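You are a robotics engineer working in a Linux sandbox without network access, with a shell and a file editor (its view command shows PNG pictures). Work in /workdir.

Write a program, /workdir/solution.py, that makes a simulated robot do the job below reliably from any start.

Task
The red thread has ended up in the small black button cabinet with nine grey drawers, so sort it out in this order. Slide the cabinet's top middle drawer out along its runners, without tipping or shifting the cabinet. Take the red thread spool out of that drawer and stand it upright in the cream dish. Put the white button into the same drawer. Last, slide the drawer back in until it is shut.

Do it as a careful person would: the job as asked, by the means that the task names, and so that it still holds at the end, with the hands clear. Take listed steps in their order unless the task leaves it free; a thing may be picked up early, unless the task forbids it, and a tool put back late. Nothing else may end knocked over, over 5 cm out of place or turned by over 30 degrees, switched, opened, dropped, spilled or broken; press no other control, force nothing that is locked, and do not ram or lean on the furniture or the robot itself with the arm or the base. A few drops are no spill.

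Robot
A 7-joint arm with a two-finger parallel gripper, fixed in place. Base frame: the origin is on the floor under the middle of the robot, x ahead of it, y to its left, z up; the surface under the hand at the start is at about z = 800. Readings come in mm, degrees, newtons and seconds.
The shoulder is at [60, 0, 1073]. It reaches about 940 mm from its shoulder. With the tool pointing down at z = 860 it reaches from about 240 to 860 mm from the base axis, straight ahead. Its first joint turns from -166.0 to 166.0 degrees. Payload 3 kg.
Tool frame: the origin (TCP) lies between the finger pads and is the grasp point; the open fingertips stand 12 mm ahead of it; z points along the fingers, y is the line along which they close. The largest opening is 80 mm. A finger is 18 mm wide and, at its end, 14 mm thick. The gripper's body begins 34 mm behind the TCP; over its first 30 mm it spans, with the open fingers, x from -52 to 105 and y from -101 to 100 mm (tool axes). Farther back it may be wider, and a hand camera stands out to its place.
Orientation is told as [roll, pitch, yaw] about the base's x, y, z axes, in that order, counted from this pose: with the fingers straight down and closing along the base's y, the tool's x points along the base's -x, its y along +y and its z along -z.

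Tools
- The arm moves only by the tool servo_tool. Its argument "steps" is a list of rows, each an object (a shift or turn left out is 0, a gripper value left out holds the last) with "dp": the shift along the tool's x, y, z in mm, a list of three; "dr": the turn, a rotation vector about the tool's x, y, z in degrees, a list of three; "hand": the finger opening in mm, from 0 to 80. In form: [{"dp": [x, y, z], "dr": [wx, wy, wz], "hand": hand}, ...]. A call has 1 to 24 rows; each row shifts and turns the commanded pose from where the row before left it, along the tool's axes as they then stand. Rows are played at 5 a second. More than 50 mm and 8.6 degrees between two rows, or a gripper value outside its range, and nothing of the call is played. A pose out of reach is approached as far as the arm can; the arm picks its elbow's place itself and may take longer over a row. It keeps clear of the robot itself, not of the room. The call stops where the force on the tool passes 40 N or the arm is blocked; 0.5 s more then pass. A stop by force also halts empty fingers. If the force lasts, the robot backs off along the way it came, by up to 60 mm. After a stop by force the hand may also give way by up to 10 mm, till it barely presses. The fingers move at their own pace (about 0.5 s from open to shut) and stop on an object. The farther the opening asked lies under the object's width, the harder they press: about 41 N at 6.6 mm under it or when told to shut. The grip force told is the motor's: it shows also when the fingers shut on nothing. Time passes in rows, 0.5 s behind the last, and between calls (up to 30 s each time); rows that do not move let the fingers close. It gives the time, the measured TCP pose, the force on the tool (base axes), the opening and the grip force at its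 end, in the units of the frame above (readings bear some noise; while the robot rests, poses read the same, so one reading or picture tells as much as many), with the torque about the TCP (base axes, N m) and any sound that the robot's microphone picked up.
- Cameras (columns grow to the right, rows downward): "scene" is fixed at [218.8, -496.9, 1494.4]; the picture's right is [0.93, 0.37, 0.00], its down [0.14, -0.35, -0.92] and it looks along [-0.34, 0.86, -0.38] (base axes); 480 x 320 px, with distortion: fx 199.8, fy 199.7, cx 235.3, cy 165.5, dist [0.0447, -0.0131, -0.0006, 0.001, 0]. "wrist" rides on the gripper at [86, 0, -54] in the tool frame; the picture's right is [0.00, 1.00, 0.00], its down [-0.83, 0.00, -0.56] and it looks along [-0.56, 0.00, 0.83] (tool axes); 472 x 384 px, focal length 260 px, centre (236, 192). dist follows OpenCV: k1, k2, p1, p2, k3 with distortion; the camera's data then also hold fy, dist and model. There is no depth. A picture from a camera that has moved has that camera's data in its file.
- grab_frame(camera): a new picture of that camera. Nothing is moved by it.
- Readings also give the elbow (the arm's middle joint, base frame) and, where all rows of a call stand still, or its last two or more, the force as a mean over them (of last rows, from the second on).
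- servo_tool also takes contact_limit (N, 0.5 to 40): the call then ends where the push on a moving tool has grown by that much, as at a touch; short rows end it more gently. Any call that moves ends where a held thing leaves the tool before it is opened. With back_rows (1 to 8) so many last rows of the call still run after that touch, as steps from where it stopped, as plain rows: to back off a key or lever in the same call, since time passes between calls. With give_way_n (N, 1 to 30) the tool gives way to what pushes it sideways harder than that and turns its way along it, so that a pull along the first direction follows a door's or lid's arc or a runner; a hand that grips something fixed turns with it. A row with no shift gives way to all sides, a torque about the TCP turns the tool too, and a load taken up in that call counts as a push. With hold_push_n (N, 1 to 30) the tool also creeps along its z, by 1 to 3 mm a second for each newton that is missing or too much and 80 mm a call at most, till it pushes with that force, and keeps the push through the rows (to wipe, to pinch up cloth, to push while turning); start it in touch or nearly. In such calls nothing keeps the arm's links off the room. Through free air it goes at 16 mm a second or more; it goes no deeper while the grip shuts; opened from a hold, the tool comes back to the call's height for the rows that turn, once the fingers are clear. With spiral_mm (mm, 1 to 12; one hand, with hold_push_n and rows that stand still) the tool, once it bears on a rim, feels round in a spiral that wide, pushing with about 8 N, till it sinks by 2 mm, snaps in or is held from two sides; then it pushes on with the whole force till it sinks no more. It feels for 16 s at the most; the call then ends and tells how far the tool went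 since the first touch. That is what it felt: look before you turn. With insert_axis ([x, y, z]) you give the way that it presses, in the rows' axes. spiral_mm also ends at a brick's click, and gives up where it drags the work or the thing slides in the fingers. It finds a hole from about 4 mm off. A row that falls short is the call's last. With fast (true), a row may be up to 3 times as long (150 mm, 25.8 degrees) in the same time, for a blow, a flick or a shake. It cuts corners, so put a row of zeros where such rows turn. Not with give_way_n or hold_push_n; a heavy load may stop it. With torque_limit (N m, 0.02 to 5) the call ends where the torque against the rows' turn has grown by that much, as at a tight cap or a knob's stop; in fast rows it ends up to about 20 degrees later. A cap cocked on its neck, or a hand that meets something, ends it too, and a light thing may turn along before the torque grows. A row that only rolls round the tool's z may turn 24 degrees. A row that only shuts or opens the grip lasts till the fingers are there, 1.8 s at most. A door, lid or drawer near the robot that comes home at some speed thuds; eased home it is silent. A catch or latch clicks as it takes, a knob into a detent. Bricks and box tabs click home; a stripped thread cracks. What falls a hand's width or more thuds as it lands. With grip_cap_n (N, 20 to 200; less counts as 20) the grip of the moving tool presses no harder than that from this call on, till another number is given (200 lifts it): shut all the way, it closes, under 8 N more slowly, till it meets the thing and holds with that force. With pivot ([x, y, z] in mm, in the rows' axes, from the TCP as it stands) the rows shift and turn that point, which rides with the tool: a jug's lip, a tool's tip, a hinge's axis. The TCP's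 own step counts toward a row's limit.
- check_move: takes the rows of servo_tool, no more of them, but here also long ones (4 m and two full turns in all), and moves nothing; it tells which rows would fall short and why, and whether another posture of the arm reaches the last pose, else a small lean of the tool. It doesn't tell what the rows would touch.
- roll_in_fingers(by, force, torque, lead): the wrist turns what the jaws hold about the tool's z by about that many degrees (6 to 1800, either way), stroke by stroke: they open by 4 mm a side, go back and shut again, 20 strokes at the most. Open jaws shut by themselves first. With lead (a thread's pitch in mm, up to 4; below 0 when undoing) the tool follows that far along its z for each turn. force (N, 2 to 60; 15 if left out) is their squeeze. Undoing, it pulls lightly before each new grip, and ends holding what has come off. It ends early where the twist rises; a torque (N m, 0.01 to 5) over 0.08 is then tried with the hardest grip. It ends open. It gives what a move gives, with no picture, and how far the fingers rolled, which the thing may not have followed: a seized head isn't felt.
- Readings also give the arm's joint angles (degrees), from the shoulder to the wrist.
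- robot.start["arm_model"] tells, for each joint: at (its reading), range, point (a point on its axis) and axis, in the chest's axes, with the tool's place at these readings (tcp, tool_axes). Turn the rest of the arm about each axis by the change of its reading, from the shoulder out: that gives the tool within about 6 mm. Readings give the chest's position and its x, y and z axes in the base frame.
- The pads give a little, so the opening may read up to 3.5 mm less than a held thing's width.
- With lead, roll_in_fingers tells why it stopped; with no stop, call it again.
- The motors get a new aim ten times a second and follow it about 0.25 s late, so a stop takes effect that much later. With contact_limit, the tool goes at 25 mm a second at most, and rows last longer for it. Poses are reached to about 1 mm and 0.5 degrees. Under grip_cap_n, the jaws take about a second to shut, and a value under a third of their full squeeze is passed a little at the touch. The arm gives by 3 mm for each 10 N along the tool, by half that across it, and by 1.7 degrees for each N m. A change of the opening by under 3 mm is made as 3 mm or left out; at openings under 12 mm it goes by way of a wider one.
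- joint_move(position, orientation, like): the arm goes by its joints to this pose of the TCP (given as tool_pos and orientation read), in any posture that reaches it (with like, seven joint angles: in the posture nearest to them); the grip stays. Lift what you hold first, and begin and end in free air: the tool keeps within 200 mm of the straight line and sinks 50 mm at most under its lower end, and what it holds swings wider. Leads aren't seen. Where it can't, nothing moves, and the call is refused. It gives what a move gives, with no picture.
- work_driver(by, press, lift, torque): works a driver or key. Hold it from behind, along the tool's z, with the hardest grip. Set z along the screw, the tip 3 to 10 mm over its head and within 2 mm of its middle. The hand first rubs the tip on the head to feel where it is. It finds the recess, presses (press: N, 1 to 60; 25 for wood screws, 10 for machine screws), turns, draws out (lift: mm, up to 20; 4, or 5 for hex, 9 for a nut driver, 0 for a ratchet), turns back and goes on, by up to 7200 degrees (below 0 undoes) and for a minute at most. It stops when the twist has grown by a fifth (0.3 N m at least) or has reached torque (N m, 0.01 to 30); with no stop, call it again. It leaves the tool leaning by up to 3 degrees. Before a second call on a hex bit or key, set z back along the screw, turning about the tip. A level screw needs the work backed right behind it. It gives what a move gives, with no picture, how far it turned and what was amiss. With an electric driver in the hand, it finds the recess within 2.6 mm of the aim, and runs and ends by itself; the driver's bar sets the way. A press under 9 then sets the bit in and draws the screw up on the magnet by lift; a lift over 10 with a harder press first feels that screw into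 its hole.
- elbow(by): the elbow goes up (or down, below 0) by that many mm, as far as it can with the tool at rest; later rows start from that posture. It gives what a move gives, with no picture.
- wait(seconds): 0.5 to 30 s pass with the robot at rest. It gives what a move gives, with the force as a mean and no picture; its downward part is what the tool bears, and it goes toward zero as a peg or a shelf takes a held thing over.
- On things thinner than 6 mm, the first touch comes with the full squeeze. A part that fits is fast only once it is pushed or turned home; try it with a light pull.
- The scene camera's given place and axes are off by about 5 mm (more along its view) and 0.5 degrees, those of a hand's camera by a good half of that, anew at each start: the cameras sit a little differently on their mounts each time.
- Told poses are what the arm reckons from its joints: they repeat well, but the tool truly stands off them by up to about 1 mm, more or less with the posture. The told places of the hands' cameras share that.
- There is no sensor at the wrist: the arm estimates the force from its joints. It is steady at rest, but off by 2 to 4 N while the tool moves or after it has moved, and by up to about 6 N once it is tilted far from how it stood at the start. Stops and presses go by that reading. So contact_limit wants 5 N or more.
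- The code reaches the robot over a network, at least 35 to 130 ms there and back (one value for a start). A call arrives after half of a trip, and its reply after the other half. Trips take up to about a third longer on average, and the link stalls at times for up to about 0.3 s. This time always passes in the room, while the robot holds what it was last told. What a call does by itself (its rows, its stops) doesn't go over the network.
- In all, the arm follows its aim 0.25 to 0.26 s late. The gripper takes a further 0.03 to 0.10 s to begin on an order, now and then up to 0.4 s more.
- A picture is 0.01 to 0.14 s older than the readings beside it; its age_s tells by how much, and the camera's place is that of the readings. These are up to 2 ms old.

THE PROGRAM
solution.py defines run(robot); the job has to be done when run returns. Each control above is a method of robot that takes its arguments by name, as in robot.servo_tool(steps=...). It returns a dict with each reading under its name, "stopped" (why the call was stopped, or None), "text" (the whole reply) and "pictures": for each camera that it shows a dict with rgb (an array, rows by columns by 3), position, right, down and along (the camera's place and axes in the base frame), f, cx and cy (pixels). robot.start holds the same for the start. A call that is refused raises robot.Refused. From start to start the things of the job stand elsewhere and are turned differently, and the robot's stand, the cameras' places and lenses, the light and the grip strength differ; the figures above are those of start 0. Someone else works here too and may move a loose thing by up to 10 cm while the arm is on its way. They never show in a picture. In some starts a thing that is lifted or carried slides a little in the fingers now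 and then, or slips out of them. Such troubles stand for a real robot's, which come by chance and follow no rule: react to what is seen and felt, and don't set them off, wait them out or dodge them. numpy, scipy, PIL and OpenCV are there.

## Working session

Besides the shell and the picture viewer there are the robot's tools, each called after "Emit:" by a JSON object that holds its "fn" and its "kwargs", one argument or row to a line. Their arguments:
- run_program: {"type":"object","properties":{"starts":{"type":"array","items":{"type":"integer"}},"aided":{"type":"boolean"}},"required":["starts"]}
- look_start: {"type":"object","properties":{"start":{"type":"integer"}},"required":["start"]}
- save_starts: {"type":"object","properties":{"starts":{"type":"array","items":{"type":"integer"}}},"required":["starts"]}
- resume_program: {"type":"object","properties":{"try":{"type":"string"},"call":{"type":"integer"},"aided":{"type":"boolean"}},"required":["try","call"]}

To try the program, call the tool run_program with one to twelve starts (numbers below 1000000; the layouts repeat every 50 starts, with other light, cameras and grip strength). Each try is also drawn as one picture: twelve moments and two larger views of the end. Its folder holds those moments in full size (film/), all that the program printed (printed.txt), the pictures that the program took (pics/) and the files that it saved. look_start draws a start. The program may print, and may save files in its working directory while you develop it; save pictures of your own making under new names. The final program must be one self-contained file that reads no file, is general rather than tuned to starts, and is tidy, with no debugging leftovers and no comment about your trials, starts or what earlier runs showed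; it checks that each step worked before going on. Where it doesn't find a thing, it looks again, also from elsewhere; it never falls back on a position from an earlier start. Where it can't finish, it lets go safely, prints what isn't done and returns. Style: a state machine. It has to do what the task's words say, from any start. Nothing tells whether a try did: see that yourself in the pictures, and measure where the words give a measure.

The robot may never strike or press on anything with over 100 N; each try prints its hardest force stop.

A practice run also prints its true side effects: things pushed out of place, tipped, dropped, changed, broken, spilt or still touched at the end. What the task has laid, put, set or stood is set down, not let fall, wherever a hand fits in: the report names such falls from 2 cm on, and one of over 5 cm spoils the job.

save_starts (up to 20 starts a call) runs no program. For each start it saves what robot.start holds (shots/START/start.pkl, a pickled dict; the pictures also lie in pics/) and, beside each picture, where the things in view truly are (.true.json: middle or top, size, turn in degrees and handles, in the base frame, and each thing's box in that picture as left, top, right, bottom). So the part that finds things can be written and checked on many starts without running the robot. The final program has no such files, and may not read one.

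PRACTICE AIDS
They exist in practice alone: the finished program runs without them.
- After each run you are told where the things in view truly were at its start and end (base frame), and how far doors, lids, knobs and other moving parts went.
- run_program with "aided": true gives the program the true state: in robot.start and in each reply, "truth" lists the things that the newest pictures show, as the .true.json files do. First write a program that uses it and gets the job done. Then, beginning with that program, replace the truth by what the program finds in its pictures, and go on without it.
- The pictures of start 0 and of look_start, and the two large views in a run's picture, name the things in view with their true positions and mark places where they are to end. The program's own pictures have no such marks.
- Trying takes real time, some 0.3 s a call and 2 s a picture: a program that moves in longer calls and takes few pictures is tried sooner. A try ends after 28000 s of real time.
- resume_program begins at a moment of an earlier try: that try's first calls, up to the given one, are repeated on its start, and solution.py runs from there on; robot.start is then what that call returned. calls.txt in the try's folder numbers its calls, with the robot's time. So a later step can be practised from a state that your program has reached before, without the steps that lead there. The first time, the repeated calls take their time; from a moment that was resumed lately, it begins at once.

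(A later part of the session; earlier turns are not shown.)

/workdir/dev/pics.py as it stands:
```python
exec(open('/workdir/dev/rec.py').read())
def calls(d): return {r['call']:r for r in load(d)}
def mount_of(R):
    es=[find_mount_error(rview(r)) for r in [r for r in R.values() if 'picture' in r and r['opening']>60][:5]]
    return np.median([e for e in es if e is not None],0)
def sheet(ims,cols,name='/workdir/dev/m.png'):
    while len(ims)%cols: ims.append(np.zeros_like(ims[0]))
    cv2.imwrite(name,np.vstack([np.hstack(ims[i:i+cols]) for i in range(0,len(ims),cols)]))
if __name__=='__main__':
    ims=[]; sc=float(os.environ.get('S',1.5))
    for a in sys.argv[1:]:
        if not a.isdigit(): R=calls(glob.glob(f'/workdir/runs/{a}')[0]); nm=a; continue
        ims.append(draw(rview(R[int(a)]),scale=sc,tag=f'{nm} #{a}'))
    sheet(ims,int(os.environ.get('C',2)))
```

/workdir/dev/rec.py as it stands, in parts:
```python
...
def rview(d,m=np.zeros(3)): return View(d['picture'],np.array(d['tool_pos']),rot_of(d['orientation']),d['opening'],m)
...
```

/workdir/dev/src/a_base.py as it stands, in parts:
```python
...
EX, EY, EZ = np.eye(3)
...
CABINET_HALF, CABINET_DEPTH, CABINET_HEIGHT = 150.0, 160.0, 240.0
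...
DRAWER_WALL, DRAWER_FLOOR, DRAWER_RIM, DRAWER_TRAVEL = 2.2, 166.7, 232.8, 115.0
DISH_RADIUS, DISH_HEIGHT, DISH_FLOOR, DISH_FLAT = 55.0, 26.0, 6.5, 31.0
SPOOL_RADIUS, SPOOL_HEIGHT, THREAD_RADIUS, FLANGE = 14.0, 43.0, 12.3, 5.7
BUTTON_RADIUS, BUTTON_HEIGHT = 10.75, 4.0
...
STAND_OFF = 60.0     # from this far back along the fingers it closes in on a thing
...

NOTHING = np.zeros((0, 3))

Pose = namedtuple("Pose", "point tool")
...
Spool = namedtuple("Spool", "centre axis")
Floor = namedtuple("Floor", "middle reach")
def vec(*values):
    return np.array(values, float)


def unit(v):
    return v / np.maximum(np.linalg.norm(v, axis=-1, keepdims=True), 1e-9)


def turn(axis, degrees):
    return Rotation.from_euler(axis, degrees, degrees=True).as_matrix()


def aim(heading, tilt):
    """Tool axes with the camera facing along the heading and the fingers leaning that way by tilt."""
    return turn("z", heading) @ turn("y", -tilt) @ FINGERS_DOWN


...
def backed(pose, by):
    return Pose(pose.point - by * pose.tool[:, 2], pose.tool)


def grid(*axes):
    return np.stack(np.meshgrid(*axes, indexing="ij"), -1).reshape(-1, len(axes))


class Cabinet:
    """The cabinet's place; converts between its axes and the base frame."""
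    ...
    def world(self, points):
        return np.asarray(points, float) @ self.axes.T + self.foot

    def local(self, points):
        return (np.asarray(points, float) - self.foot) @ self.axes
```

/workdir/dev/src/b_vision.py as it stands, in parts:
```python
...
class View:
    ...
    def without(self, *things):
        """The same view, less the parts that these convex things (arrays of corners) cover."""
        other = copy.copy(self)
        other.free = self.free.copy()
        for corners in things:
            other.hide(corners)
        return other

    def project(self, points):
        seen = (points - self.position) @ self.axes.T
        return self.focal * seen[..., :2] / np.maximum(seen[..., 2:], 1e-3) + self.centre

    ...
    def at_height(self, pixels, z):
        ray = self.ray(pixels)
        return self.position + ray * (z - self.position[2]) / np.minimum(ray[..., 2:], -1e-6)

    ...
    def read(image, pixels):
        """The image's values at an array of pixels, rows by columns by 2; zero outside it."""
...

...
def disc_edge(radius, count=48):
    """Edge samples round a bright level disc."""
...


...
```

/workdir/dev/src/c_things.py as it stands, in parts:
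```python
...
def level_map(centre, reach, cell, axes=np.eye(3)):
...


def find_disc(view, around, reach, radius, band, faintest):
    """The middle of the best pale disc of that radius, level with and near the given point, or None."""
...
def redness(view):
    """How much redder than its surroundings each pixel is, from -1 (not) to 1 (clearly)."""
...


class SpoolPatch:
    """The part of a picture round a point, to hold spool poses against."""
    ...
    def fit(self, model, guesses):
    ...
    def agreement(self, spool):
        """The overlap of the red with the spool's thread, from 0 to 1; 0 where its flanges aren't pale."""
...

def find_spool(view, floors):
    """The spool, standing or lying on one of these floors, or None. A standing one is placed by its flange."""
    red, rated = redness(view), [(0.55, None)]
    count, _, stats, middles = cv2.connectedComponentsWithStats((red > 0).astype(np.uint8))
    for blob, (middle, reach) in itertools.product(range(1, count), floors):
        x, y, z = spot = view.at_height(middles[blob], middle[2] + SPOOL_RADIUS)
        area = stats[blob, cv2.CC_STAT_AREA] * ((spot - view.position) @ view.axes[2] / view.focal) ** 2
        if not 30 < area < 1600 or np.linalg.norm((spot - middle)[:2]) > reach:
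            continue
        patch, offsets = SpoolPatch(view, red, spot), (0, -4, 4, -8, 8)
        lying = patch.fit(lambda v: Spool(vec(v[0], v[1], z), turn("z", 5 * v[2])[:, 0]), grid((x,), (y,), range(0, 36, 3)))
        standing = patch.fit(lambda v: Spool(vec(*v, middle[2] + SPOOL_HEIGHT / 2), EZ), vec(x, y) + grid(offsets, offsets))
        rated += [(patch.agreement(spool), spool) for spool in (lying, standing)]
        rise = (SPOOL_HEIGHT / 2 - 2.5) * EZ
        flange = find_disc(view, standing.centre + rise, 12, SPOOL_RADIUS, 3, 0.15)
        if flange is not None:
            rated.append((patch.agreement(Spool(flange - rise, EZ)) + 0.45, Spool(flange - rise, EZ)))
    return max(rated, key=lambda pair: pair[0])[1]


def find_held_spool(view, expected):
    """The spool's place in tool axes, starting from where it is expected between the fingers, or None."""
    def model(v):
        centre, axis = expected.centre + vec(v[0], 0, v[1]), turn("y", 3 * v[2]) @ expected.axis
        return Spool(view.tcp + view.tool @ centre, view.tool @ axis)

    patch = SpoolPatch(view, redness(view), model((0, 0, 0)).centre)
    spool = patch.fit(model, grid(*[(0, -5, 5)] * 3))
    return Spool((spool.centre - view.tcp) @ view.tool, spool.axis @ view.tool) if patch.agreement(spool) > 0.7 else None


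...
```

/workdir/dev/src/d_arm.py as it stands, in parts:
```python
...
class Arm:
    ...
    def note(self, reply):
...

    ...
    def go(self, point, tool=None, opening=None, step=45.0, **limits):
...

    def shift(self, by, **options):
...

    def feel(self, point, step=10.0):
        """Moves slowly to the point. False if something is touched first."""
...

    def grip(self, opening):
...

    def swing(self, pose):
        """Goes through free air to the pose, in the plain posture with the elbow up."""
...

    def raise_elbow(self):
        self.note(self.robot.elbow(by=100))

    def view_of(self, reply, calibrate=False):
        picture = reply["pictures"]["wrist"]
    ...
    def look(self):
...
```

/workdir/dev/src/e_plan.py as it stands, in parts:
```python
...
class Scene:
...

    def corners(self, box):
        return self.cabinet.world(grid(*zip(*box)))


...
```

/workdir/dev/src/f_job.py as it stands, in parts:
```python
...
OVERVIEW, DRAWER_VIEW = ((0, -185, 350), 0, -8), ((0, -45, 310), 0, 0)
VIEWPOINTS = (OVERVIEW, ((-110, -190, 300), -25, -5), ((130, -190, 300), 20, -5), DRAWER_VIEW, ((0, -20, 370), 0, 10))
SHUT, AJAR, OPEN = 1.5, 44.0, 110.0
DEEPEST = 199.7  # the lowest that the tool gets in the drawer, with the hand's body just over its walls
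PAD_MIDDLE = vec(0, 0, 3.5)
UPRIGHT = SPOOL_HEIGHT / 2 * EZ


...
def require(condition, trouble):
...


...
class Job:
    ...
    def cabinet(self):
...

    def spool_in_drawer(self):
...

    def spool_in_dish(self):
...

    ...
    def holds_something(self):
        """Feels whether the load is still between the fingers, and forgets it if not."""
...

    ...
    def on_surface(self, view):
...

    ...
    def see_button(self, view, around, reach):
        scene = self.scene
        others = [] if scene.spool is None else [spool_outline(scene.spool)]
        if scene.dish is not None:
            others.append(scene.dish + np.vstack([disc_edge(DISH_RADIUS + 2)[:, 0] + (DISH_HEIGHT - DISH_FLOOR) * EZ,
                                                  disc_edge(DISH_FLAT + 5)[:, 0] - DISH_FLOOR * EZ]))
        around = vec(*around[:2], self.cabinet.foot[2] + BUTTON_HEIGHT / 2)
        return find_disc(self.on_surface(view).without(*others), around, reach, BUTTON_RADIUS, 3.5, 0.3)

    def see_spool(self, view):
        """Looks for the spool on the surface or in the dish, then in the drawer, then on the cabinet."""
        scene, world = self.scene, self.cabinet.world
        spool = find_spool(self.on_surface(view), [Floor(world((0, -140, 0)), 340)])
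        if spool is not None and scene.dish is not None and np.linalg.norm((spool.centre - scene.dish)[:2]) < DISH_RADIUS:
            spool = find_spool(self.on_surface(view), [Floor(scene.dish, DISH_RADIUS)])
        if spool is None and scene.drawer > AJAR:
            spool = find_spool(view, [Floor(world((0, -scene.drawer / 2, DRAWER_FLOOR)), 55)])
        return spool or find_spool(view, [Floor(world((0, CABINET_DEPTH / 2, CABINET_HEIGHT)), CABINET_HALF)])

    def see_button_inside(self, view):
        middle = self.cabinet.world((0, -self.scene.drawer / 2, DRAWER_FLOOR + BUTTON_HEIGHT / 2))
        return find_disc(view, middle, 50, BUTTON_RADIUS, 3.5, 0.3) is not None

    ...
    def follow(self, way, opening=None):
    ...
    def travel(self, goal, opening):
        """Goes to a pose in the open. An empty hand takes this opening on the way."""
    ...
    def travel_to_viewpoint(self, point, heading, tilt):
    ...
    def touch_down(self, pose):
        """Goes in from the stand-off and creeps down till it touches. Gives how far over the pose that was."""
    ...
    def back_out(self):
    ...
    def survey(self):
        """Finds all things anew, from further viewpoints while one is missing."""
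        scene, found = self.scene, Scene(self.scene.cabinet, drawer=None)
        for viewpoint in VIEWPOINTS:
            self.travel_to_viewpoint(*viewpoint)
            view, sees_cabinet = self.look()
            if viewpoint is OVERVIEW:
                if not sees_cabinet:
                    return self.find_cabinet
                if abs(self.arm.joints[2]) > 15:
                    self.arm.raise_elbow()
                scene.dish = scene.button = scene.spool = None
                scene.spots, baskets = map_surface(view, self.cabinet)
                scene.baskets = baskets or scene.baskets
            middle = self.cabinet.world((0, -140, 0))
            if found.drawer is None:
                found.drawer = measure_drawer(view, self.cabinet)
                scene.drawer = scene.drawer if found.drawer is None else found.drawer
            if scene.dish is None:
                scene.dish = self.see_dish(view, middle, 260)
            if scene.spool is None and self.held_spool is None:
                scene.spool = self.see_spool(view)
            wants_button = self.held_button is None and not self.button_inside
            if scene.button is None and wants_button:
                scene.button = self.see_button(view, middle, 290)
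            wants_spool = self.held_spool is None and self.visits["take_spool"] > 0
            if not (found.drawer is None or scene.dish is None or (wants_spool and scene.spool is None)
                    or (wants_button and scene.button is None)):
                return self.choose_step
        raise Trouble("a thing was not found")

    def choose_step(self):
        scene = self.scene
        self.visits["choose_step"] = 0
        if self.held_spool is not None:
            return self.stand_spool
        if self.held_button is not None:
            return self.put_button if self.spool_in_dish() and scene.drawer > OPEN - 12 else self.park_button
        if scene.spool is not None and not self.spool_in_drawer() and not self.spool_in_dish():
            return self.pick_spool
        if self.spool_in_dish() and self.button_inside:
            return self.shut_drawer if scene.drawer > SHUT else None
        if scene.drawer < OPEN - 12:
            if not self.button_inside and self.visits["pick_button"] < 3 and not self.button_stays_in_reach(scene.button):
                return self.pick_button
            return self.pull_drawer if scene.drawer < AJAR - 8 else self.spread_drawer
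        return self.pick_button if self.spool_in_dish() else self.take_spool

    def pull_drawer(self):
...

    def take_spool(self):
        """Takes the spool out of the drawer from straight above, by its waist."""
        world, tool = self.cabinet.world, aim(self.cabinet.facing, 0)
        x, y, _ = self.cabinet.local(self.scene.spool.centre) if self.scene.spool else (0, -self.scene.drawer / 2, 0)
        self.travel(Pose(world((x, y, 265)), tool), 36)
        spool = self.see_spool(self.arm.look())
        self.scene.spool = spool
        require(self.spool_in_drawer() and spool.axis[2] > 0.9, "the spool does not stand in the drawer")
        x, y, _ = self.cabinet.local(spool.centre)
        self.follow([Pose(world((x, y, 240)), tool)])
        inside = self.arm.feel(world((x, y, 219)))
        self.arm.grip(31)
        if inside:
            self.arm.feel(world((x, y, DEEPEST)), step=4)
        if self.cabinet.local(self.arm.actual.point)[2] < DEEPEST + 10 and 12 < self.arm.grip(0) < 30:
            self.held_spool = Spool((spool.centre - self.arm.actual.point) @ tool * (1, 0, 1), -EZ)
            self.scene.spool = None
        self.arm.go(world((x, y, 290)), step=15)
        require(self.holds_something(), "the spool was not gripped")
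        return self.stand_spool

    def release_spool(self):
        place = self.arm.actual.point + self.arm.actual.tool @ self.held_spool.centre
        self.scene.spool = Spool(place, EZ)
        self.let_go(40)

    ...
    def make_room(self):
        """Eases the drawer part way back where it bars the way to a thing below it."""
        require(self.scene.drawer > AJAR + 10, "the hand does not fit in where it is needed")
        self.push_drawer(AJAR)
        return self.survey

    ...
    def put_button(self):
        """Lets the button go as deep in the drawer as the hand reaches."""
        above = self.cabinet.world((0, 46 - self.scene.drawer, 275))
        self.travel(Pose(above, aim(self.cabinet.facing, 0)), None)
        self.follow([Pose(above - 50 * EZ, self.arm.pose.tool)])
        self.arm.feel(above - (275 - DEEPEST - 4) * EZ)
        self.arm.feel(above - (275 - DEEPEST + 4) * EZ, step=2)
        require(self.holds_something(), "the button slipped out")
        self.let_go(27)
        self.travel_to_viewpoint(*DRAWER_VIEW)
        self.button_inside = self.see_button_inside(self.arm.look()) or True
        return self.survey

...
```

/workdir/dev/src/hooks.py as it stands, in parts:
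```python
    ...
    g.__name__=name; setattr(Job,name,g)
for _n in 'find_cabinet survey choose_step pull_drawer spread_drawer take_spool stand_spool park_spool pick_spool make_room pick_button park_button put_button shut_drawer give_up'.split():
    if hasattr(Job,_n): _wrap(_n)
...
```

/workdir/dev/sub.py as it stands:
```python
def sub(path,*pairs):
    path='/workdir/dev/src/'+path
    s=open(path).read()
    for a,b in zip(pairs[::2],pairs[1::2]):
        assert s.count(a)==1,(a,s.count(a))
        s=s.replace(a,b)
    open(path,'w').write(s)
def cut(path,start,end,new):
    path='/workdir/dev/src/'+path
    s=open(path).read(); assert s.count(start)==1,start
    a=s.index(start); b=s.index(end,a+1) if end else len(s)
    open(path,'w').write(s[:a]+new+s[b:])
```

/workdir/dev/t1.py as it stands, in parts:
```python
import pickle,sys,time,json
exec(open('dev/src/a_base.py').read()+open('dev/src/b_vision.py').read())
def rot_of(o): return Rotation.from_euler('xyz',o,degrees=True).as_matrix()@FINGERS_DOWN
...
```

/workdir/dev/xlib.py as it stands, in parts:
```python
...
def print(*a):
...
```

View /workdir/dev/m.png

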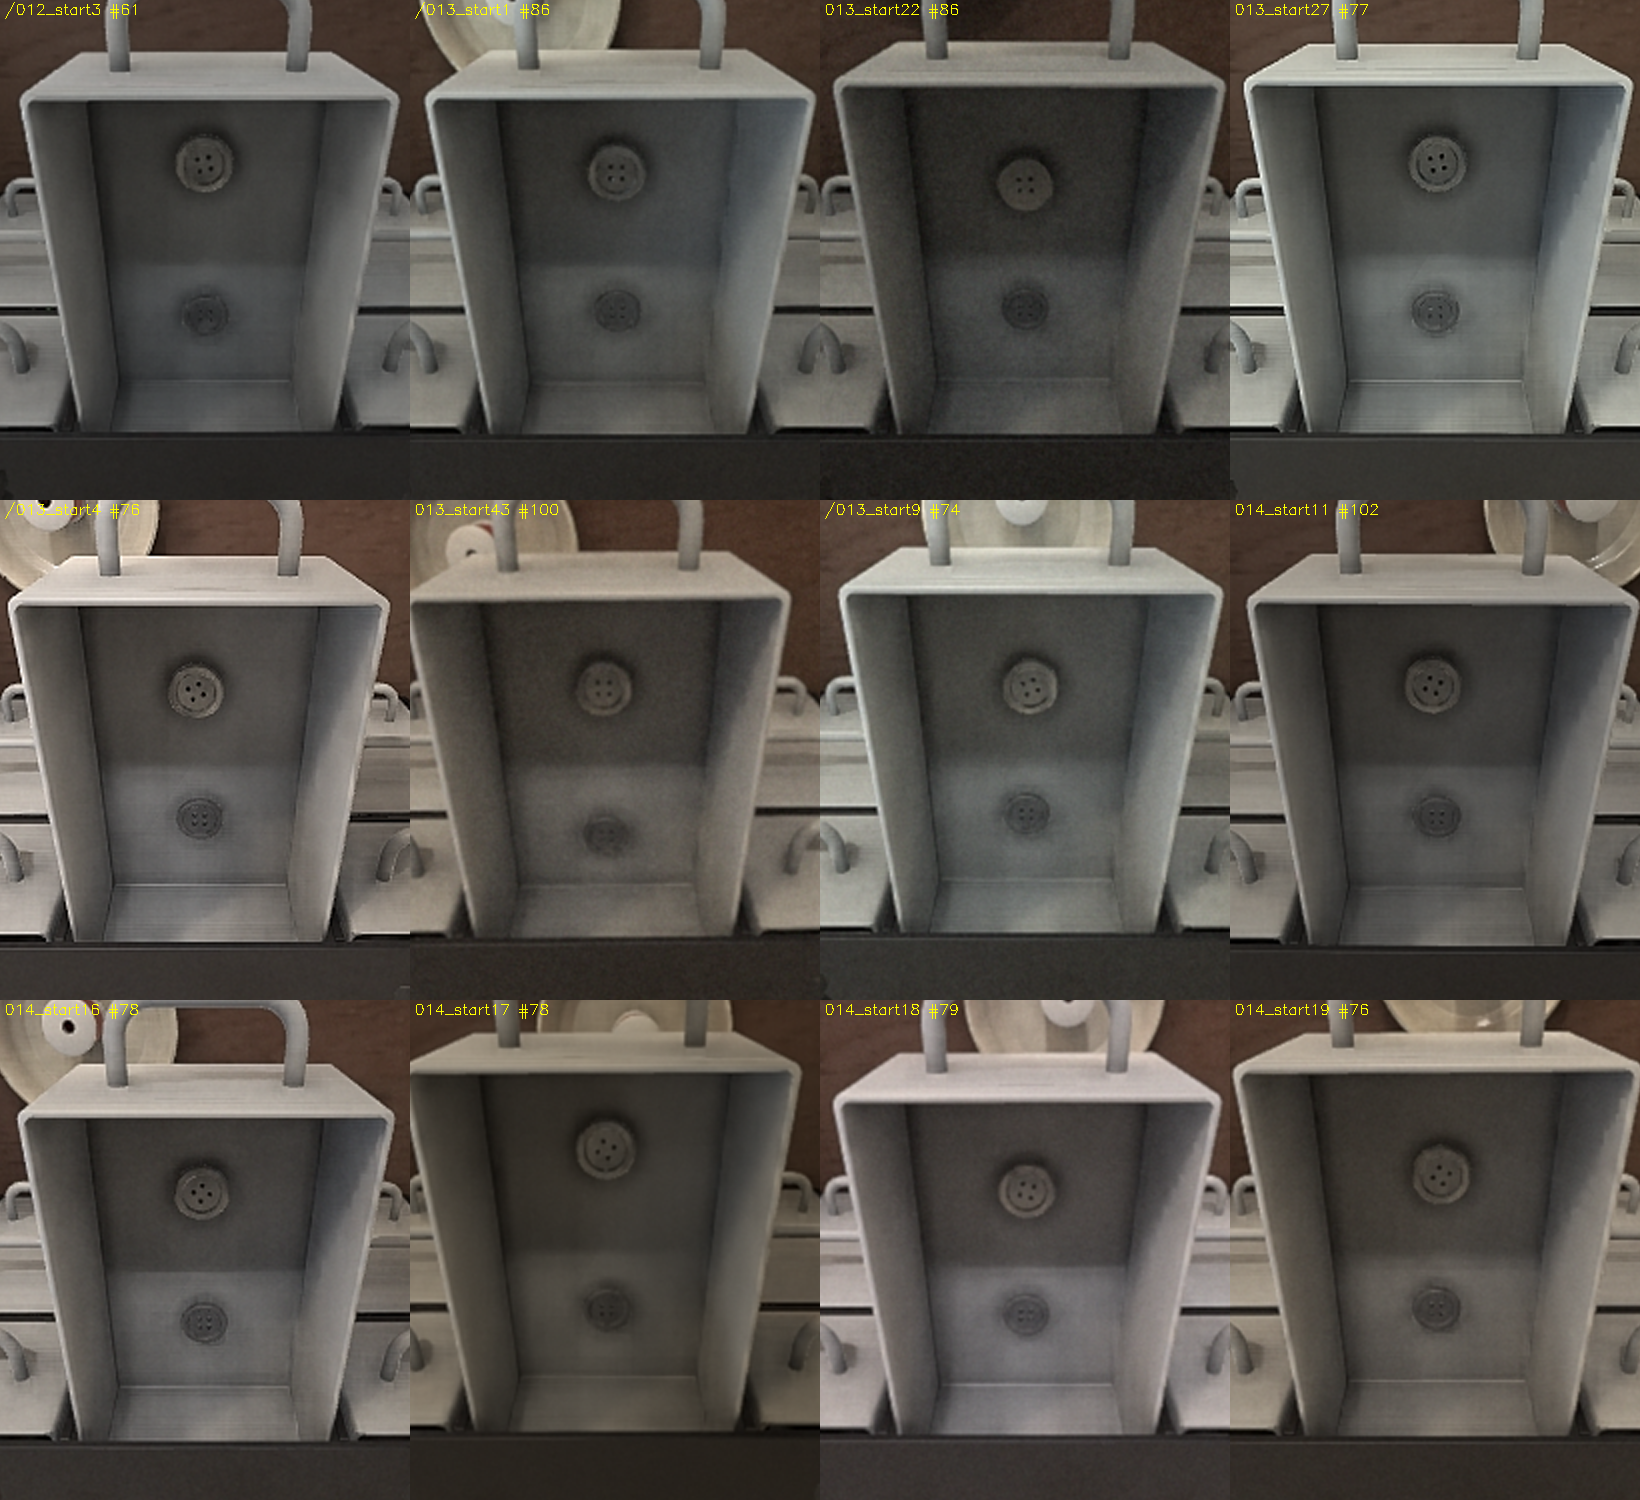

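```bash
cd /workdir && cat > dev/t17.py <<'EOF'
exec(open('/workdir/dev/pics.py').read().split("if __name__")[0])
def tr(r):
    o={'buttons':[]}
    for t in r['truth'] or []:
        n=t['name']
        if n=='button cabinet' and 'centre' in t: o['cab']=t
        elif 'top centre' in n and 'now' in t: o['d']=t['now']
        elif n=='thread spool' and 'centre' in t: o['spool']=np.array(t['centre'],float); o['tilt']=t['tilt']
        elif 'dish' in n and 'centre' in t: o['dish']=np.array(t['centre'],float)
        elif 'button' in n and 'centre' in t and 'cabinet' not in n: o['buttons'].append(np.array(t['centre'],float))
    if 'cab' in o:
        c=o['cab']; yaw=c['yaw']+90; o['cab']=Cabinet(*(vec(*c['centre'][:2],800)-80*turn('z',yaw)[:,1]),yaw)
    return o
def allviews(pat):
    for d in sorted(glob.glob('/workdir/runs/'+pat)):
        if not os.path.exists(d+'/rec.pkl'): continue
        R=calls(d); m=mount_of(R)
        for r in R.values():
            if 'picture' in r and r['truth'] and r['name']=='grab_frame': yield d.split('/')[-1],r,rview(r,m),tr(r)
if __name__=='__main__':
  for d,r,v,T in allviews('01[1234]_*'):
    if 'cab' not in T or T.get('d',0)<90: continue
    cab=T['cab']; p=cab.local(v.tcp)
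    if not(p[2]>290 and abs(p[0])<20 and -60<p[1]<0): continue
    mid=cab.world((0,-T['d']/2,DRAWER_FLOOR+2))
    res=[]
    for band in (1.5,2):
        best=0
        for f in (0.03,0.06,0.1,0.15,0.2,0.3):
            b=find_disc(v,mid,55,BUTTON_RADIUS,band,f)
            if b is None: break
            best=f; at=cab.local(b)[:2].round()
        res.append((best,at if best else None))
    print(d,r['call'],r['state'],[cab.local(b)[:2].round() for b in T['buttons'] if b[2]>900],'spool',None if 'spool' not in T else cab.local(T['spool']).round(),res)
EOF
python3 dev/t17.py
```

```text
012_start3 42 survey [array([ 0., -3.])] spool None [(0, None), (0, None)]
012_start3 61 put_button [array([  1., -72.]), array([ 0., -3.])] spool None [(0.3, array([  0., -73.])), (0.3, array([  0., -73.]))]
012_start3 65 survey [array([  1., -72.]), array([ 0., -3.])] spool None [(0.3, array([  1., -73.])), (0.3, array([  1., -73.]))]
012_start3 75 survey [array([  1., -72.]), array([ 0., -3.])] spool None [(0.3, array([  0., -73.])), (0.3, array([  0., -72.]))]
012_start3 85 survey [array([  1., -72.]), array([ 0., -3.])] spool None [(0.3, array([  0., -73.])), (0.2, array([  0., -73.]))]
012_start3 95 survey [array([  1., -72.]), array([ 0., -3.])] spool None [(0.3, array([  0., -73.])), (0.3, array([  0., -73.]))]
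012_start3 105 survey [array([  1., -72.]), array([ 0., -3.])] spool None [(0.3, array([  0., -73.])), (0.3, array([  0., -73.]))]
012_start3 115 survey [array([  1., -72.]), array([ 0., -3.])] spool None [(0.3, array([  0., -73.])), (0.3, array([  0., -73.]))]
012_start3 125 survey [array([  1., -72.]), array([ 0., -3.])] spool None [(0.3, array([  0., -73.])), (0.3, array([  0., -73.]))]
012_start3 135 survey [array([  1., -72.]), array([ 0., -3.])] spool None [(0.3, array([  0., -73.])), (0.2, array([  0., -73.]))]
012_start3 145 survey [array([  1., -72.]), array([ 0., -3.])] spool None [(0.3, array([  1., -73.])), (0.2, array([  1., -73.]))]
012_start3 155 survey [array([  1., -72.]), array([ 0., -3.])] spool None [(0.3, array([  0., -73.])), (0.2, array([  0., -73.]))]
012_start3 165 survey [array([  1., -72.]), array([ 0., -3.])] spool None [(0.3, array([  0., -73.])), (0.3, array([  0., -73.]))]
012_start3 175 survey [array([  1., -72.]), array([ 0., -3.])] spool None [(0.3, array([  0., -73.])), (0.3, array([  0., -73.]))]
012_start3 185 survey [array([  1., -72.]), array([ 0., -3.])] spool None [(0.3, array([  0., -73.])), (0.3, array([  0., -73.]))]
012_start3 195 survey [array([  1., -72.]), array([ 0., -3.])] spool None [(0.3, array([  0., -73.])), (0.3, array([  0., -73.]))]
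012_start3 205 survey [array([  1., -72.]), array([ 0., -3.])] spool None [(0.3, array([  0., -73.])), (0.3, array([  0., -73.]))]
012_start3 215 survey [array([  1., -72.]), array([ 0., -3.])] spool None [(0.3, array([  1., -73.])), (0.3, array([  1., -73.]))]
012_start3 225 survey [array([  1., -72.]), array([ 0., -3.])] spool None [(0.3, array([  0., -73.])), (0.3, array([  0., -73.]))]
012_start3 235 survey [array([  1., -72.]), array([ 0., -3.])] spool None [(0.3, array([  0., -73.])), (0.3, array([  0., -73.]))]
012_start3 245 survey [array([  1., -72.]), array([ 0., -3.])] spool None [(0.3, array([  0., -73.])), (0.3, array([  0., -73.]))]
012_start3 255 survey [array([  1., -72.]), array([ 0., -3.])] spool None [(0.3, array([  1., -72.])), (0.2, array([  1., -72.]))]
012_start3 265 survey [array([  1., -72.]), array([ 0., -3.])] spool None [(0.3, array([  1., -73.])), (0.3, array([  1., -73.]))]
012_start3 275 survey [array([  1., -72.]), array([ 0., -3.])] spool None [(0.3, array([  0., -73.])), (0.3, array([  0., -73.]))]
012_start3 285 survey [array([  1., -72.]), array([ 0., -3.])] spool None [(0.3, array([  0., -73.])), (0.2, array([  0., -73.]))]
012_start3 295 survey [array([  1., -72.]), array([ 0., -3.])] spool None [(0.3, array([  0., -73.])), (0.3, array([  0., -73.]))]
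012_start3 305 survey [array([  1., -72.]), array([ 0., -3.])] spool None [(0.3, array([  1., -73.])), (0.3, array([  1., -73.]))]
012_start3 315 survey [array([  1., -72.]), array([ 0., -3.])] spool None [(0.3, array([  0., -73.])), (0.3, array([  0., -73.]))]
012_start3 325 survey [array([  1., -72.]), array([ 0., -3.])] spool None [(0.3, array([  0., -73.])), (0.2, array([  0., -73.]))]
012_start3 335 survey [array([  1., -72.]), array([ 0., -3.])] spool None [(0.3, array([  0., -73.])), (0.3, array([  0., -73.]))]
012_start3 345 survey [array([  1., -72.]), array([ 0., -3.])] spool None [(0.3, array([  0., -73.])), (0.3, array([  0., -73.]))]
012_start3 355 survey [array([  1., -72.]), array([ 0., -3.])] spool None [(0.3, array([  0., -73.])), (0.2, array([  0., -73.]))]
012_start3 365 survey [array([  1., -72.]), array([ 0., -3.])] spool None [(0.3, array([  0., -73.])), (0.3, array([  0., -73.]))]
012_start3 375 survey [array([  1., -72.]), array([ 0., -3.])] spool None [(0.3, array([  0., -73.])), (0.3, array([  0., -73.]))]
012_start3 385 survey [array([  1., -72.]), array([ 0., -3.])] spool None [(0.3, array([ -0., -73.])), (0.3, array([ -0., -73.]))]
012_start3 395 survey [array([  1., -72.]), array([ 0., -3.])] spool None [(0.3, array([  1., -73.])), (0.3, array([  1., -73.]))]
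012_start3 405 survey [array([  1., -72.]), array([ 0., -3.])] spool None [(0.3, array([  0., -73.])), (0.2, array([  0., -73.]))]
012_start3 415 survey [array([  1., -72.]), array([ 0., -3.])] spool None [(0.3, array([  0., -73.])), (0.3, array([  0., -73.]))]
013_start1 86 put_button [array([  0., -67.]), array([ 0., -5.])] spool [  52. -119.   28.] [(0.3, array([ -1., -66.])), (0.2, array([ -1., -66.]))]
013_start22 86 put_button [array([  0., -64.]), array([ 0., -7.])] spool None [(0.3, array([  1., -63.])), (0.3, array([  1., -63.]))]
013_start27 77 put_button [array([  1., -71.]), array([ 0., -5.])] spool None [(0.3, array([  0., -69.])), (0.2, array([  0., -69.]))]
013_start4 76 put_button [array([  1., -65.]), array([ 0., -5.])] spool [  78. -122.   28.] [(0.3, array([  1., -64.])), (0.3, array([  1., -64.]))]
013_start43 100 put_button [array([  0., -63.]), array([0., 6.])] spool [ 71. -94.  28.] [(0.2, array([ -0., -62.])), (0.2, array([ -0., -62.]))]
013_start9 74 put_button [array([  0., -63.]), array([ 0., -4.])] spool [   3. -122.   28.] [(0.3, array([  0., -63.])), (0.3, array([  0., -63.]))]
014_start11 102 put_button [array([  3., -67.]), array([ 0., -7.])] spool [ -78. -126.   28.] [(0.3, array([  3., -66.])), (0.3, array([  3., -66.]))]
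014_start14 34 survey [array([ 0., -8.])] spool [ 14. -76. 188.] [(0, None), (0, None)]
014_start14 36 survey [array([ 0., -8.])] spool [ 14. -76. 188.] [(0, None), (0, None)]
014_start14 49 survey [array([ 0., -8.])] spool [ 14. -76. 188.] [(0, None), (0, None)]
014_start14 51 survey [array([ 0., -8.])] spool [ 14. -76. 188.] [(0, None), (0, None)]
014_start14 65 survey [array([ 0., -8.])] spool [ 14. -76. 188.] [(0, None), (0, None)]
014_start14 67 survey [array([ 0., -8.])] spool [ 14. -76. 188.] [(0, None), (0, None)]
014_start14 81 survey [array([ 0., -8.])] spool [ 14. -76. 188.] [(0, None), (0, None)]
014_start14 83 survey [array([ 0., -8.])] spool [ 14. -76. 188.] [(0, None), (0, None)]
014_start15 33 survey [array([ 0., -6.])] spool [ 18. -68. 188.] [(0, None), (0, None)]
014_start15 35 survey [array([ 0., -6.])] spool [ 18. -68. 188.] [(0, None), (0, None)]
014_start15 48 survey [array([ 0., -6.])] spool [ 18. -68. 188.] [(0, None), (0, None)]
014_start15 50 survey [array([ 0., -6.])] spool [ 18. -68. 188.] [(0, None), (0, None)]
014_start15 63 survey [array([ 0., -6.])] spool [ 18. -68. 188.] [(0, None), (0, None)]
014_start15 65 survey [array([ 0., -6.]), array([98., 40.]), array([-99.,  40.])] spool [ 18. -68. 188.] [(0, None), (0, None)]
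014_start15 78 survey [array([ 0., -6.])] spool [ 18. -68. 188.] [(0, None), (0, None)]
014_start15 80 survey [array([ 0., -6.]), array([-99.,  40.])] spool [ 18. -68. 188.] [(0, None), (0, None)]
014_start16 78 put_button [array([  1., -64.]), array([ 0., -3.])] spool [  71. -110.   28.] [(0.3, array([  1., -65.])), (0.2, array([  1., -65.]))]
014_start17 78 put_button [array([  0., -74.]), array([ 0., -4.])] spool [-16. -94.  28.] [(0.3, array([  0., -72.])), (0.3, array([  0., -72.]))]
014_start18 79 put_button [array([  1., -60.]), array([ 1., -4.])] spool [ -20. -119.   28.] [(0.3, array([  1., -60.])), (0.3, array([  1., -60.]))]
014_start19 76 put_button [array([ -3., -64.]), array([-1., -6.])] spool [ -23. -142.   28.] [(0.3, array([ -4., -64.])), (0.3, array([ -4., -64.]))]
014_start20 96 put_button [array([ -2., -66.]), array([-1., -5.])] spool [  62. -149.   28.] [(0.3, array([ -2., -64.])), (0.3, array([ -2., -64.]))]
```

```bash
cd /workdir && cat > dev/t18.py <<'EOF'
exec(open('/workdir/dev/t17.py').read().split("if __name__=='__main__':\n  for d,r,v")[0])
def flange(view,around,reach):
    rise=(SPOOL_HEIGHT/2-2.5)*EZ
    f=find_disc(view,around+rise,reach,SPOOL_RADIUS,3,0.15)
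    if f is None: return None
    top=f+2.5*EZ
    hole=view.read(view.grey,view.project(level_map(top,3,1))).min()
    ring=np.median(view.read(view.grey,view.project(top+disc_edge(9)[None,:,0])))
    return f-rise,hole/ring
for d,r,v,T in allviews('01[134]_*'):
    if 'cab' not in T or T.get('d',0)<90: continue
    cab=T['cab']; p=cab.local(v.tcp)
    if r['state'] not in('survey','take_spool','put_button'): continue
    s=cab.local(T['spool']) if 'spool' in T else None
    f=flange(v,cab.world((0,-T['d']/2,DRAWER_FLOOR+21.5)),60)
    ins=s is not None and s[2]>150
    if ins or f: print(d,r['call'],r['state'],p.round(),s.round() if ins else '-----',f and ((f[0]-T['spool']).round(1) if ins else cab.local(f[0]).round(),round(f[1],2)))
EOF
python3 dev/t18.py
```

```text
013_start1 33 survey [  -4. -183.  350.] [ -1. -47. 188.] (array([ 0.4, -0.4,  0.2]), np.float32(0.48))
013_start1 35 take_spool [ -2. -46. 265.] [ -1. -47. 188.] (array([ 0.4, -0.8,  0.2]), np.float32(0.08))
013_start22 34 survey [   1. -187.  350.] [  0. -43. 188.] (array([-0.1,  0.2,  0.2]), np.float32(0.53))
013_start22 36 take_spool [ -1. -42. 264.] [  0. -43. 188.] (array([0.1, 0.5, 0.2]), np.float32(0.14))
013_start27 39 survey [   0. -187.  349.] [  1. -44. 188.] (array([0.2, 1.7, 0.2]), np.float32(0.53))
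013_start27 41 take_spool [  1. -43. 266.] [  1. -44. 188.] (array([ 0. , -1. ,  0.2]), np.float32(0.09))
013_start4 22 survey [   0. -187.  348.] [  0. -44. 188.] (array([ 1. , -0.8,  0.2]), np.float32(0.54))
013_start4 24 take_spool [  1. -45. 263.] [  0. -44. 188.] (array([ 0.5, -0.6,  0.2]), np.float32(0.1))
013_start43 22 survey [   1. -184.  351.] [  0. -42. 188.] (array([-0.4, -1.3,  0.2]), np.float32(0.59))
013_start43 24 take_spool [  1. -46. 265.] [  0. -42. 188.] (array([-0. ,  0.1,  0.2]), np.float32(0.28))
013_start9 22 survey [   0. -187.  350.] [  1. -47. 188.] (array([-0.9, -1.5,  0.2]), np.float32(0.55))
013_start9 24 take_spool [ -1. -47. 264.] [  1. -47. 188.] (array([-0.1, -0.9,  0.2]), np.float32(0.15))
014_start11 43 survey [   1. -186.  351.] [  1. -49. 188.] (array([-0.6,  1.6,  0.2]), np.float32(0.55))
014_start11 46 take_spool [ -0. -47. 265.] [  1. -49. 188.] (array([-0.8,  1.4,  0.2]), np.float32(0.12))
014_start14 22 survey [   4. -187.  350.] [ 14. -76. 188.] (array([-0.3,  2.7,  0.2]), np.float32(0.54))
014_start14 25 take_spool [  4. -54. 265.] [ 14. -76. 188.] (array([-0.7,  0.5,  0.2]), np.float32(0.04))
014_start14 27 survey [   4. -184.  351.] [ 14. -76. 188.] (array([-0.2,  2.4,  0.2]), np.float32(0.52))
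014_start14 30 survey [-106. -189.  301.] [ 14. -76. 188.] (array([2.8, 4.4, 0.2]), np.float32(0.45))
014_start14 32 survey [ 135. -186.  300.] [ 14. -76. 188.] None
014_start14 34 survey [  2. -42. 309.] [ 14. -76. 188.] (array([-0.7,  0.8,  0.2]), np.float32(0.05))
014_start14 36 survey [  4. -19. 368.] [ 14. -76. 188.] (array([-0.5,  0.6,  0.2]), np.float32(0.03))
014_start14 42 survey [   2. -184.  349.] [ 14. -76. 188.] (array([-0.3,  2.6,  0.2]), np.float32(0.51))
014_start14 45 survey [-107. -188.  301.] [ 14. -76. 188.] (array([3.1, 4. , 0.2]), np.float32(0.46))
014_start14 47 survey [ 135. -187.  299.] [ 14. -76. 188.] None
014_start14 49 survey [  1. -41. 310.] [ 14. -76. 188.] (array([-0.5,  0.6,  0.2]), np.float32(0.04))
014_start14 51 survey [  2. -19. 369.] [ 14. -76. 188.] (array([-0.3,  0.5,  0.2]), np.float32(0.03))
014_start14 58 survey [   2. -183.  349.] [ 14. -76. 188.] (array([-0.4,  3.2,  0.2]), np.float32(0.45))
014_start14 61 survey [-107. -188.  301.] [ 14. -76. 188.] (array([3.2, 4.6, 0.2]), np.float32(0.47))
014_start14 63 survey [ 135. -186.  300.] [ 14. -76. 188.] None
014_start14 65 survey [  1. -41. 310.] [ 14. -76. 188.] (array([-0.9,  0.7,  0.2]), np.float32(0.03))
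014_start14 67 survey [  1. -18. 369.] [ 14. -76. 188.] (array([-0.5,  0.4,  0.2]), np.float32(0.04))
014_start14 74 survey [   2. -184.  350.] [ 14. -76. 188.] (array([-0.4,  2.3,  0.2]), np.float32(0.49))
014_start14 77 survey [-108. -188.  300.] [ 14. -76. 188.] None
014_start14 79 survey [ 134. -186.  300.] [ 14. -76. 188.] None
014_start14 81 survey [ -1. -41. 310.] [ 14. -76. 188.] (array([-0.8,  0.1,  0.2]), np.float32(0.03))
014_start14 83 survey [  2. -20. 369.] [ 14. -76. 188.] (array([-0.4,  0.5,  0.2]), np.float32(0.03))
014_start15 21 survey [  -1. -186.  350.] [ 18. -68. 188.] (array([0.3, 0.8, 0.2]), np.float32(0.59))
014_start15 24 take_spool [  2. -55. 266.] [ 18. -68. 188.] (array([0.2, 1. , 0.2]), np.float32(0.08))
014_start15 26 survey [   1. -186.  351.] [ 18. -68. 188.] (array([0.4, 1. , 0.2]), np.float32(0.54))
014_start15 29 survey [-110. -190.  299.] [ 18. -68. 188.] (array([2.8, 2.9, 0.2]), np.float32(0.48))
014_start15 31 survey [ 130. -190.  301.] [ 18. -68. 188.] None
014_start15 33 survey [  1. -44. 310.] [ 18. -68. 188.] (array([0.1, 0.5, 0.2]), np.float32(0.05))
014_start15 35 survey [  1. -20. 372.] [ 18. -68. 188.] (array([-0.3, -0.1,  0.2]), np.float32(0.04))
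014_start15 41 survey [  -1. -185.  352.] [ 18. -68. 188.] (array([0.9, 1.3, 0.2]), np.float32(0.53))
014_start15 44 survey [-110. -189.  300.] [ 18. -68. 188.] (array([3.8, 3. , 0.2]), np.float32(0.43))
014_start15 46 survey [ 132. -191.  300.] [ 18. -68. 188.] None
014_start15 48 survey [  2. -44. 311.] [ 18. -68. 188.] (array([0. , 0.2, 0.2]), np.float32(0.06))
014_start15 50 survey [  1. -20. 371.] [ 18. -68. 188.] (array([-0.3, -0.1,  0.2]), np.float32(0.03))
014_start15 56 survey [  -1. -186.  351.] [ 18. -68. 188.] (array([1.8, 0.9, 0.2]), np.float32(0.55))
014_start15 59 survey [-108. -189.  300.] [ 18. -68. 188.] (array([2.7, 2.9, 0.2]), np.float32(0.45))
014_start15 61 survey [ 130. -190.  300.] [ 18. -68. 188.] None
014_start15 63 survey [  2. -44. 310.] [ 18. -68. 188.] (array([0. , 0.3, 0.2]), np.float32(0.06))
014_start15 65 survey [  2. -20. 371.] [ 18. -68. 188.] (array([-0.4, -0.2,  0.2]), np.float32(0.05))
014_start15 71 survey [  -1. -185.  351.] [ 18. -68. 188.] (array([0.6, 1.4, 0.2]), np.float32(0.55))
014_start15 74 survey [-110. -190.  300.] [ 18. -68. 188.] (array([2.7, 2.1, 0.2]), np.float32(0.46))
014_start15 76 survey [ 131. -190.  300.] [ 18. -68. 188.] None
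014_start15 78 survey [  2. -44. 310.] [ 18. -68. 188.] (array([0.2, 0.4, 0.2]), np.float32(0.05))
014_start15 80 survey [  1. -20. 371.] [ 18. -68. 188.] (array([-0.1, -0.1,  0.2]), np.float32(0.05))
014_start16 21 survey [   1. -186.  349.] [  0. -44. 188.] (array([-0.3, -1.7,  0.2]), np.float32(0.58))
014_start16 23 take_spool [ -1. -45. 265.] [  0. -44. 188.] (array([-0.1, -0.6,  0.2]), np.float32(0.12))
014_start17 21 survey [  -1. -186.  351.] [  0. -44. 188.] (array([-0. ,  3.2,  0.2]), np.float32(0.45))
014_start17 23 take_spool [ -1. -43. 266.] [  0. -44. 188.] (array([0.6, 1.5, 0.2]), np.float32(0.12))
014_start18 22 survey [   1. -184.  351.] [  1. -48. 188.] (array([1.5, 0.7, 0.2]), np.float32(0.6))
014_start18 25 take_spool [  2. -47. 266.] [  1. -48. 188.] (array([0.7, 0.7, 0.2]), np.float32(0.19))
014_start19 21 survey [  -5. -186.  349.] [ -1. -46. 188.] (array([ 0.8, -0.6,  0.2]), np.float32(0.53))
014_start19 23 take_spool [ -1. -46. 263.] [ -1. -46. 188.] (array([ 0.2, -0.7,  0.2]), np.float32(0.15))
014_start20 40 survey [  -1. -187.  350.] [ -1. -44. 188.] (array([-0.2,  3. ,  0.2]), np.float32(0.53))
014_start20 42 take_spool [ -2. -43. 266.] [ -1. -44. 188.] (array([-0.2,  1.4,  0.2]), np.float32(0.15))
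```

```bash
cd /workdir && cat > /tmp/e.py <<'EOF'
exec(open('/workdir/dev/sub.py').read())
cut('c_things.py','def find_spool(view, floors):','def find_held_spool','''def find_flange(view, around, reach):
    """A spool that stands near this middle, by its upper flange: a pale disc with a dark hole. Or None."""
    rise = (SPOOL_HEIGHT / 2 - 2.5) * EZ
    flange = find_disc(view, around + rise, reach, SPOOL_RADIUS, 3, 0.15)
    if flange is None:
        return None
    top = flange - rise + UPRIGHT
    hole, ring = (view.read(view.grey, view.project(p)) for p in (level_map(top, 3, 1), top + disc_edge(9)[None, :, 0]))
    return Spool(flange - rise, EZ) if hole.min() < 0.75 * np.median(ring) else None


def find_spools(view, floor):
    """What may be the spool, standing or lying on this floor, the likeliest first."""
    red, rated = redness(view), [(0.85, find_flange(view, floor.middle + UPRIGHT, floor.reach))]
    count, _, stats, middles = cv2.connectedComponentsWithStats((red > 0).astype(np.uint8))
    for blob in range(1, count):
        x, y, z = spot = view.at_height(middles[blob], floor.middle[2] + SPOOL_RADIUS)
        area = stats[blob, cv2.CC_STAT_AREA] * ((spot - view.position) @ view.axes[2] / view.focal) ** 2
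        if not 30 < area < 1600 or np.linalg.norm((spot - floor.middle)[:2]) > floor.reach:
            continue
        patch, offsets = SpoolPatch(view, red, spot), (0, -4, 4, -8, 8)
        lying = patch.fit(lambda v: Spool(vec(v[0], v[1], z), turn("z", 5 * v[2])[:, 0]), grid((x,), (y,), range(0, 36, 3)))
        standing = patch.fit(lambda v: Spool(vec(*v, floor.middle[2]) + UPRIGHT, EZ), vec(x, y) + grid(offsets, offsets))
        rated += [(patch.agreement(spool), spool) for spool in (lying, standing)]
        standing = find_flange(view, standing.centre, 12)
        if standing is not None:
            rated.append((patch.agreement(standing) + 0.45, standing))
    return [spool for rating, spool in sorted(rated, key=lambda pair: -pair[0]) if spool and rating > 0.55]


''')
sub('a_base.py','NOTHING = np.zeros((0, 3))','NOTHING = np.zeros((0, 3))\nUPRIGHT = SPOOL_HEIGHT / 2 * EZ')
sub('f_job.py','UPRIGHT = SPOOL_HEIGHT / 2 * EZ\n','',
'VIEWPOINTS = (OVERVIEW, ((-110, -190, 300), -25, -5), ((130, -190, 300), 20, -5), DRAWER_VIEW, ((0, -20, 370), 0, 10))',
'VIEWPOINTS = (OVERVIEW, DRAWER_VIEW, ((-110, -190, 300), -25, -5), ((130, -190, 300), 20, -5), ((0, -20, 370), 0, 10))',
'''                if abs(self.arm.joints[2]) > 15:
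                    self.arm.raise_elbow()
''','''                if abs(self.arm.joints[2]) > 45:
                    self.arm.swing(self.arm.pose)
''',
'''self.visits["take_spool"] > 0''','''scene.drawer > AJAR + 10''',
'self.see_button_inside(self.arm.look()) or True','self.see_button_inside(self.arm.look())',
'find_disc(view, middle, 50, BUTTON_RADIUS, 3.5, 0.3)','find_disc(view, middle, 58, BUTTON_RADIUS, 1.5, 0.1)',
'''        return find_disc(self.on_surface(view).without(*others), around, reach, BUTTON_RADIUS, 3.5, 0.3)
''','''        button = find_disc(self.on_surface(view).without(*others), around, reach, BUTTON_RADIUS, 3.5, 0.3)
        return button if button is not None and scene.is_over_top(button) else None
''')
cut('f_job.py','    def see_spool(self, view):','    def see_button_inside','''    def see_spool(self, view):
        """Looks for the spool in the drawer, in the dish, on the surface and on the cabinet, in turn."""
        scene, world, low = self.scene, self.cabinet.world, self.on_surface(view)
        places = [(low, Floor(world((0, -140, 0)), 340)), (view, Floor(world((0, CABINET_DEPTH / 2, CABINET_HEIGHT)), 160))]
        if scene.dish is not None:
            places.insert(0, (low, Floor(scene.dish, DISH_RADIUS - 10)))
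        if scene.drawer > AJAR + 10:
            places.insert(0, (view, Floor(world((0, -scene.drawer / 2, DRAWER_FLOOR)), 55)))
        spools = (spool for part, floor in places for spool in find_spools(part, floor))
        return next((spool for spool in spools if scene.is_over_top(spool.centre) or self.cabinet.local(spool.centre)[2] > 100), None)

''')
cut('f_job.py','    def take_spool(self):','    def release_spool','''    def see_spool_in_drawer(self):
        """The place of the standing spool in the cabinet's axes, from where the hand is."""
        self.scene.spool = self.see_spool(self.look()[0])
        require(self.spool_in_drawer() and self.scene.spool.axis[2] > 0.9, "the spool does not stand in the drawer")
        return self.cabinet.local(self.scene.spool.centre)

    def centre_spool(self):
        """Slides the spool to the drawer's middle under the fingertips, as no finger fits between it and a wall."""
        world, tool = self.cabinet.world, aim(self.cabinet.facing, 0)
        self.travel_to_viewpoint(*DRAWER_VIEW)
        spool = self.see_spool_in_drawer()
        way = (vec(0, -self.scene.drawer / 2, 0) - spool) * (1, 1, 0)
        x, y, _ = np.clip(spool - 4 * unit(way), (-19.5, 15.5 - self.scene.drawer, 0), (19.5, -13, 0))
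        pose = Pose(world((x, y, DRAWER_FLOOR + SPOOL_HEIGHT + 12)), tool)
        self.travel(backed(pose, STAND_OFF), 0)
        if abs(self.touch_down(pose)) < 4:
            self.arm.shift(self.cabinet.axes @ way, step=2)
        self.scene.spool = Spool(world(spool + way), EZ)
        self.back_out()
        return self.take_spool

    def take_spool(self):
        """Takes the spool out of the drawer from straight above, by its waist."""
        world, tool = self.cabinet.world, aim(self.cabinet.facing, 0)
        y = np.clip(self.cabinet.local(self.scene.spool.centre)[1], 50 - self.scene.drawer, -40)
        self.travel(Pose(world((0, y, 265)), tool), 36)
        x, y, _ = self.see_spool_in_drawer()
        if abs(x) > 3 or y > -36:
            return self.centre_spool
        x, spool = np.clip(x, -1, 1), self.scene.spool
        self.follow([Pose(world((x, y, 240)), tool)])
        inside = self.arm.feel(world((x, y, 219)))
        self.arm.grip(31)
        if inside:
            self.arm.feel(world((x, y, DEEPEST)), step=4)
        if self.cabinet.local(self.arm.actual.point)[2] < DEEPEST + 10 and 12 < self.arm.grip(0) < 30:
            self.held_spool = Spool((spool.centre - self.arm.actual.point) @ tool * (1, 0, 1), -EZ)
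            self.scene.spool = None
        self.arm.go(world((x, y, 290)), step=15)
        require(self.holds_something(), "the spool was not gripped")
        return self.stand_spool

''')
sub('f_job.py','''        return self.pick_button if self.spool_in_dish() else self.take_spool
''','''        if self.spool_in_dish():
            return self.pick_button
        return self.take_spool if abs(self.cabinet.local(scene.spool.centre)[0]) < 6 else self.centre_spool
''')
sub('d_arm.py','''    def raise_elbow(self):
        self.note(self.robot.elbow(by=100))

''','')
sub('e_plan.py','''    def corners(self, box):
''','''    def is_over_top(self, point):
        """Whether a point lies within the outline of the surface, whose bare spots keep off its edge."""
        outline = cv2.convexHull(self.spots[:, :2].astype(np.float32))
        return cv2.pointPolygonTest(outline, tuple(point[:2]), True) > -32

    def corners(self, box):
''')
sub('hooks.py','take_spool stand_spool','centre_spool take_spool stand_spool')
EOF
python3 /tmp/e.py && dev/b.sh hooks.py && echo ok
```

```text
ok
```

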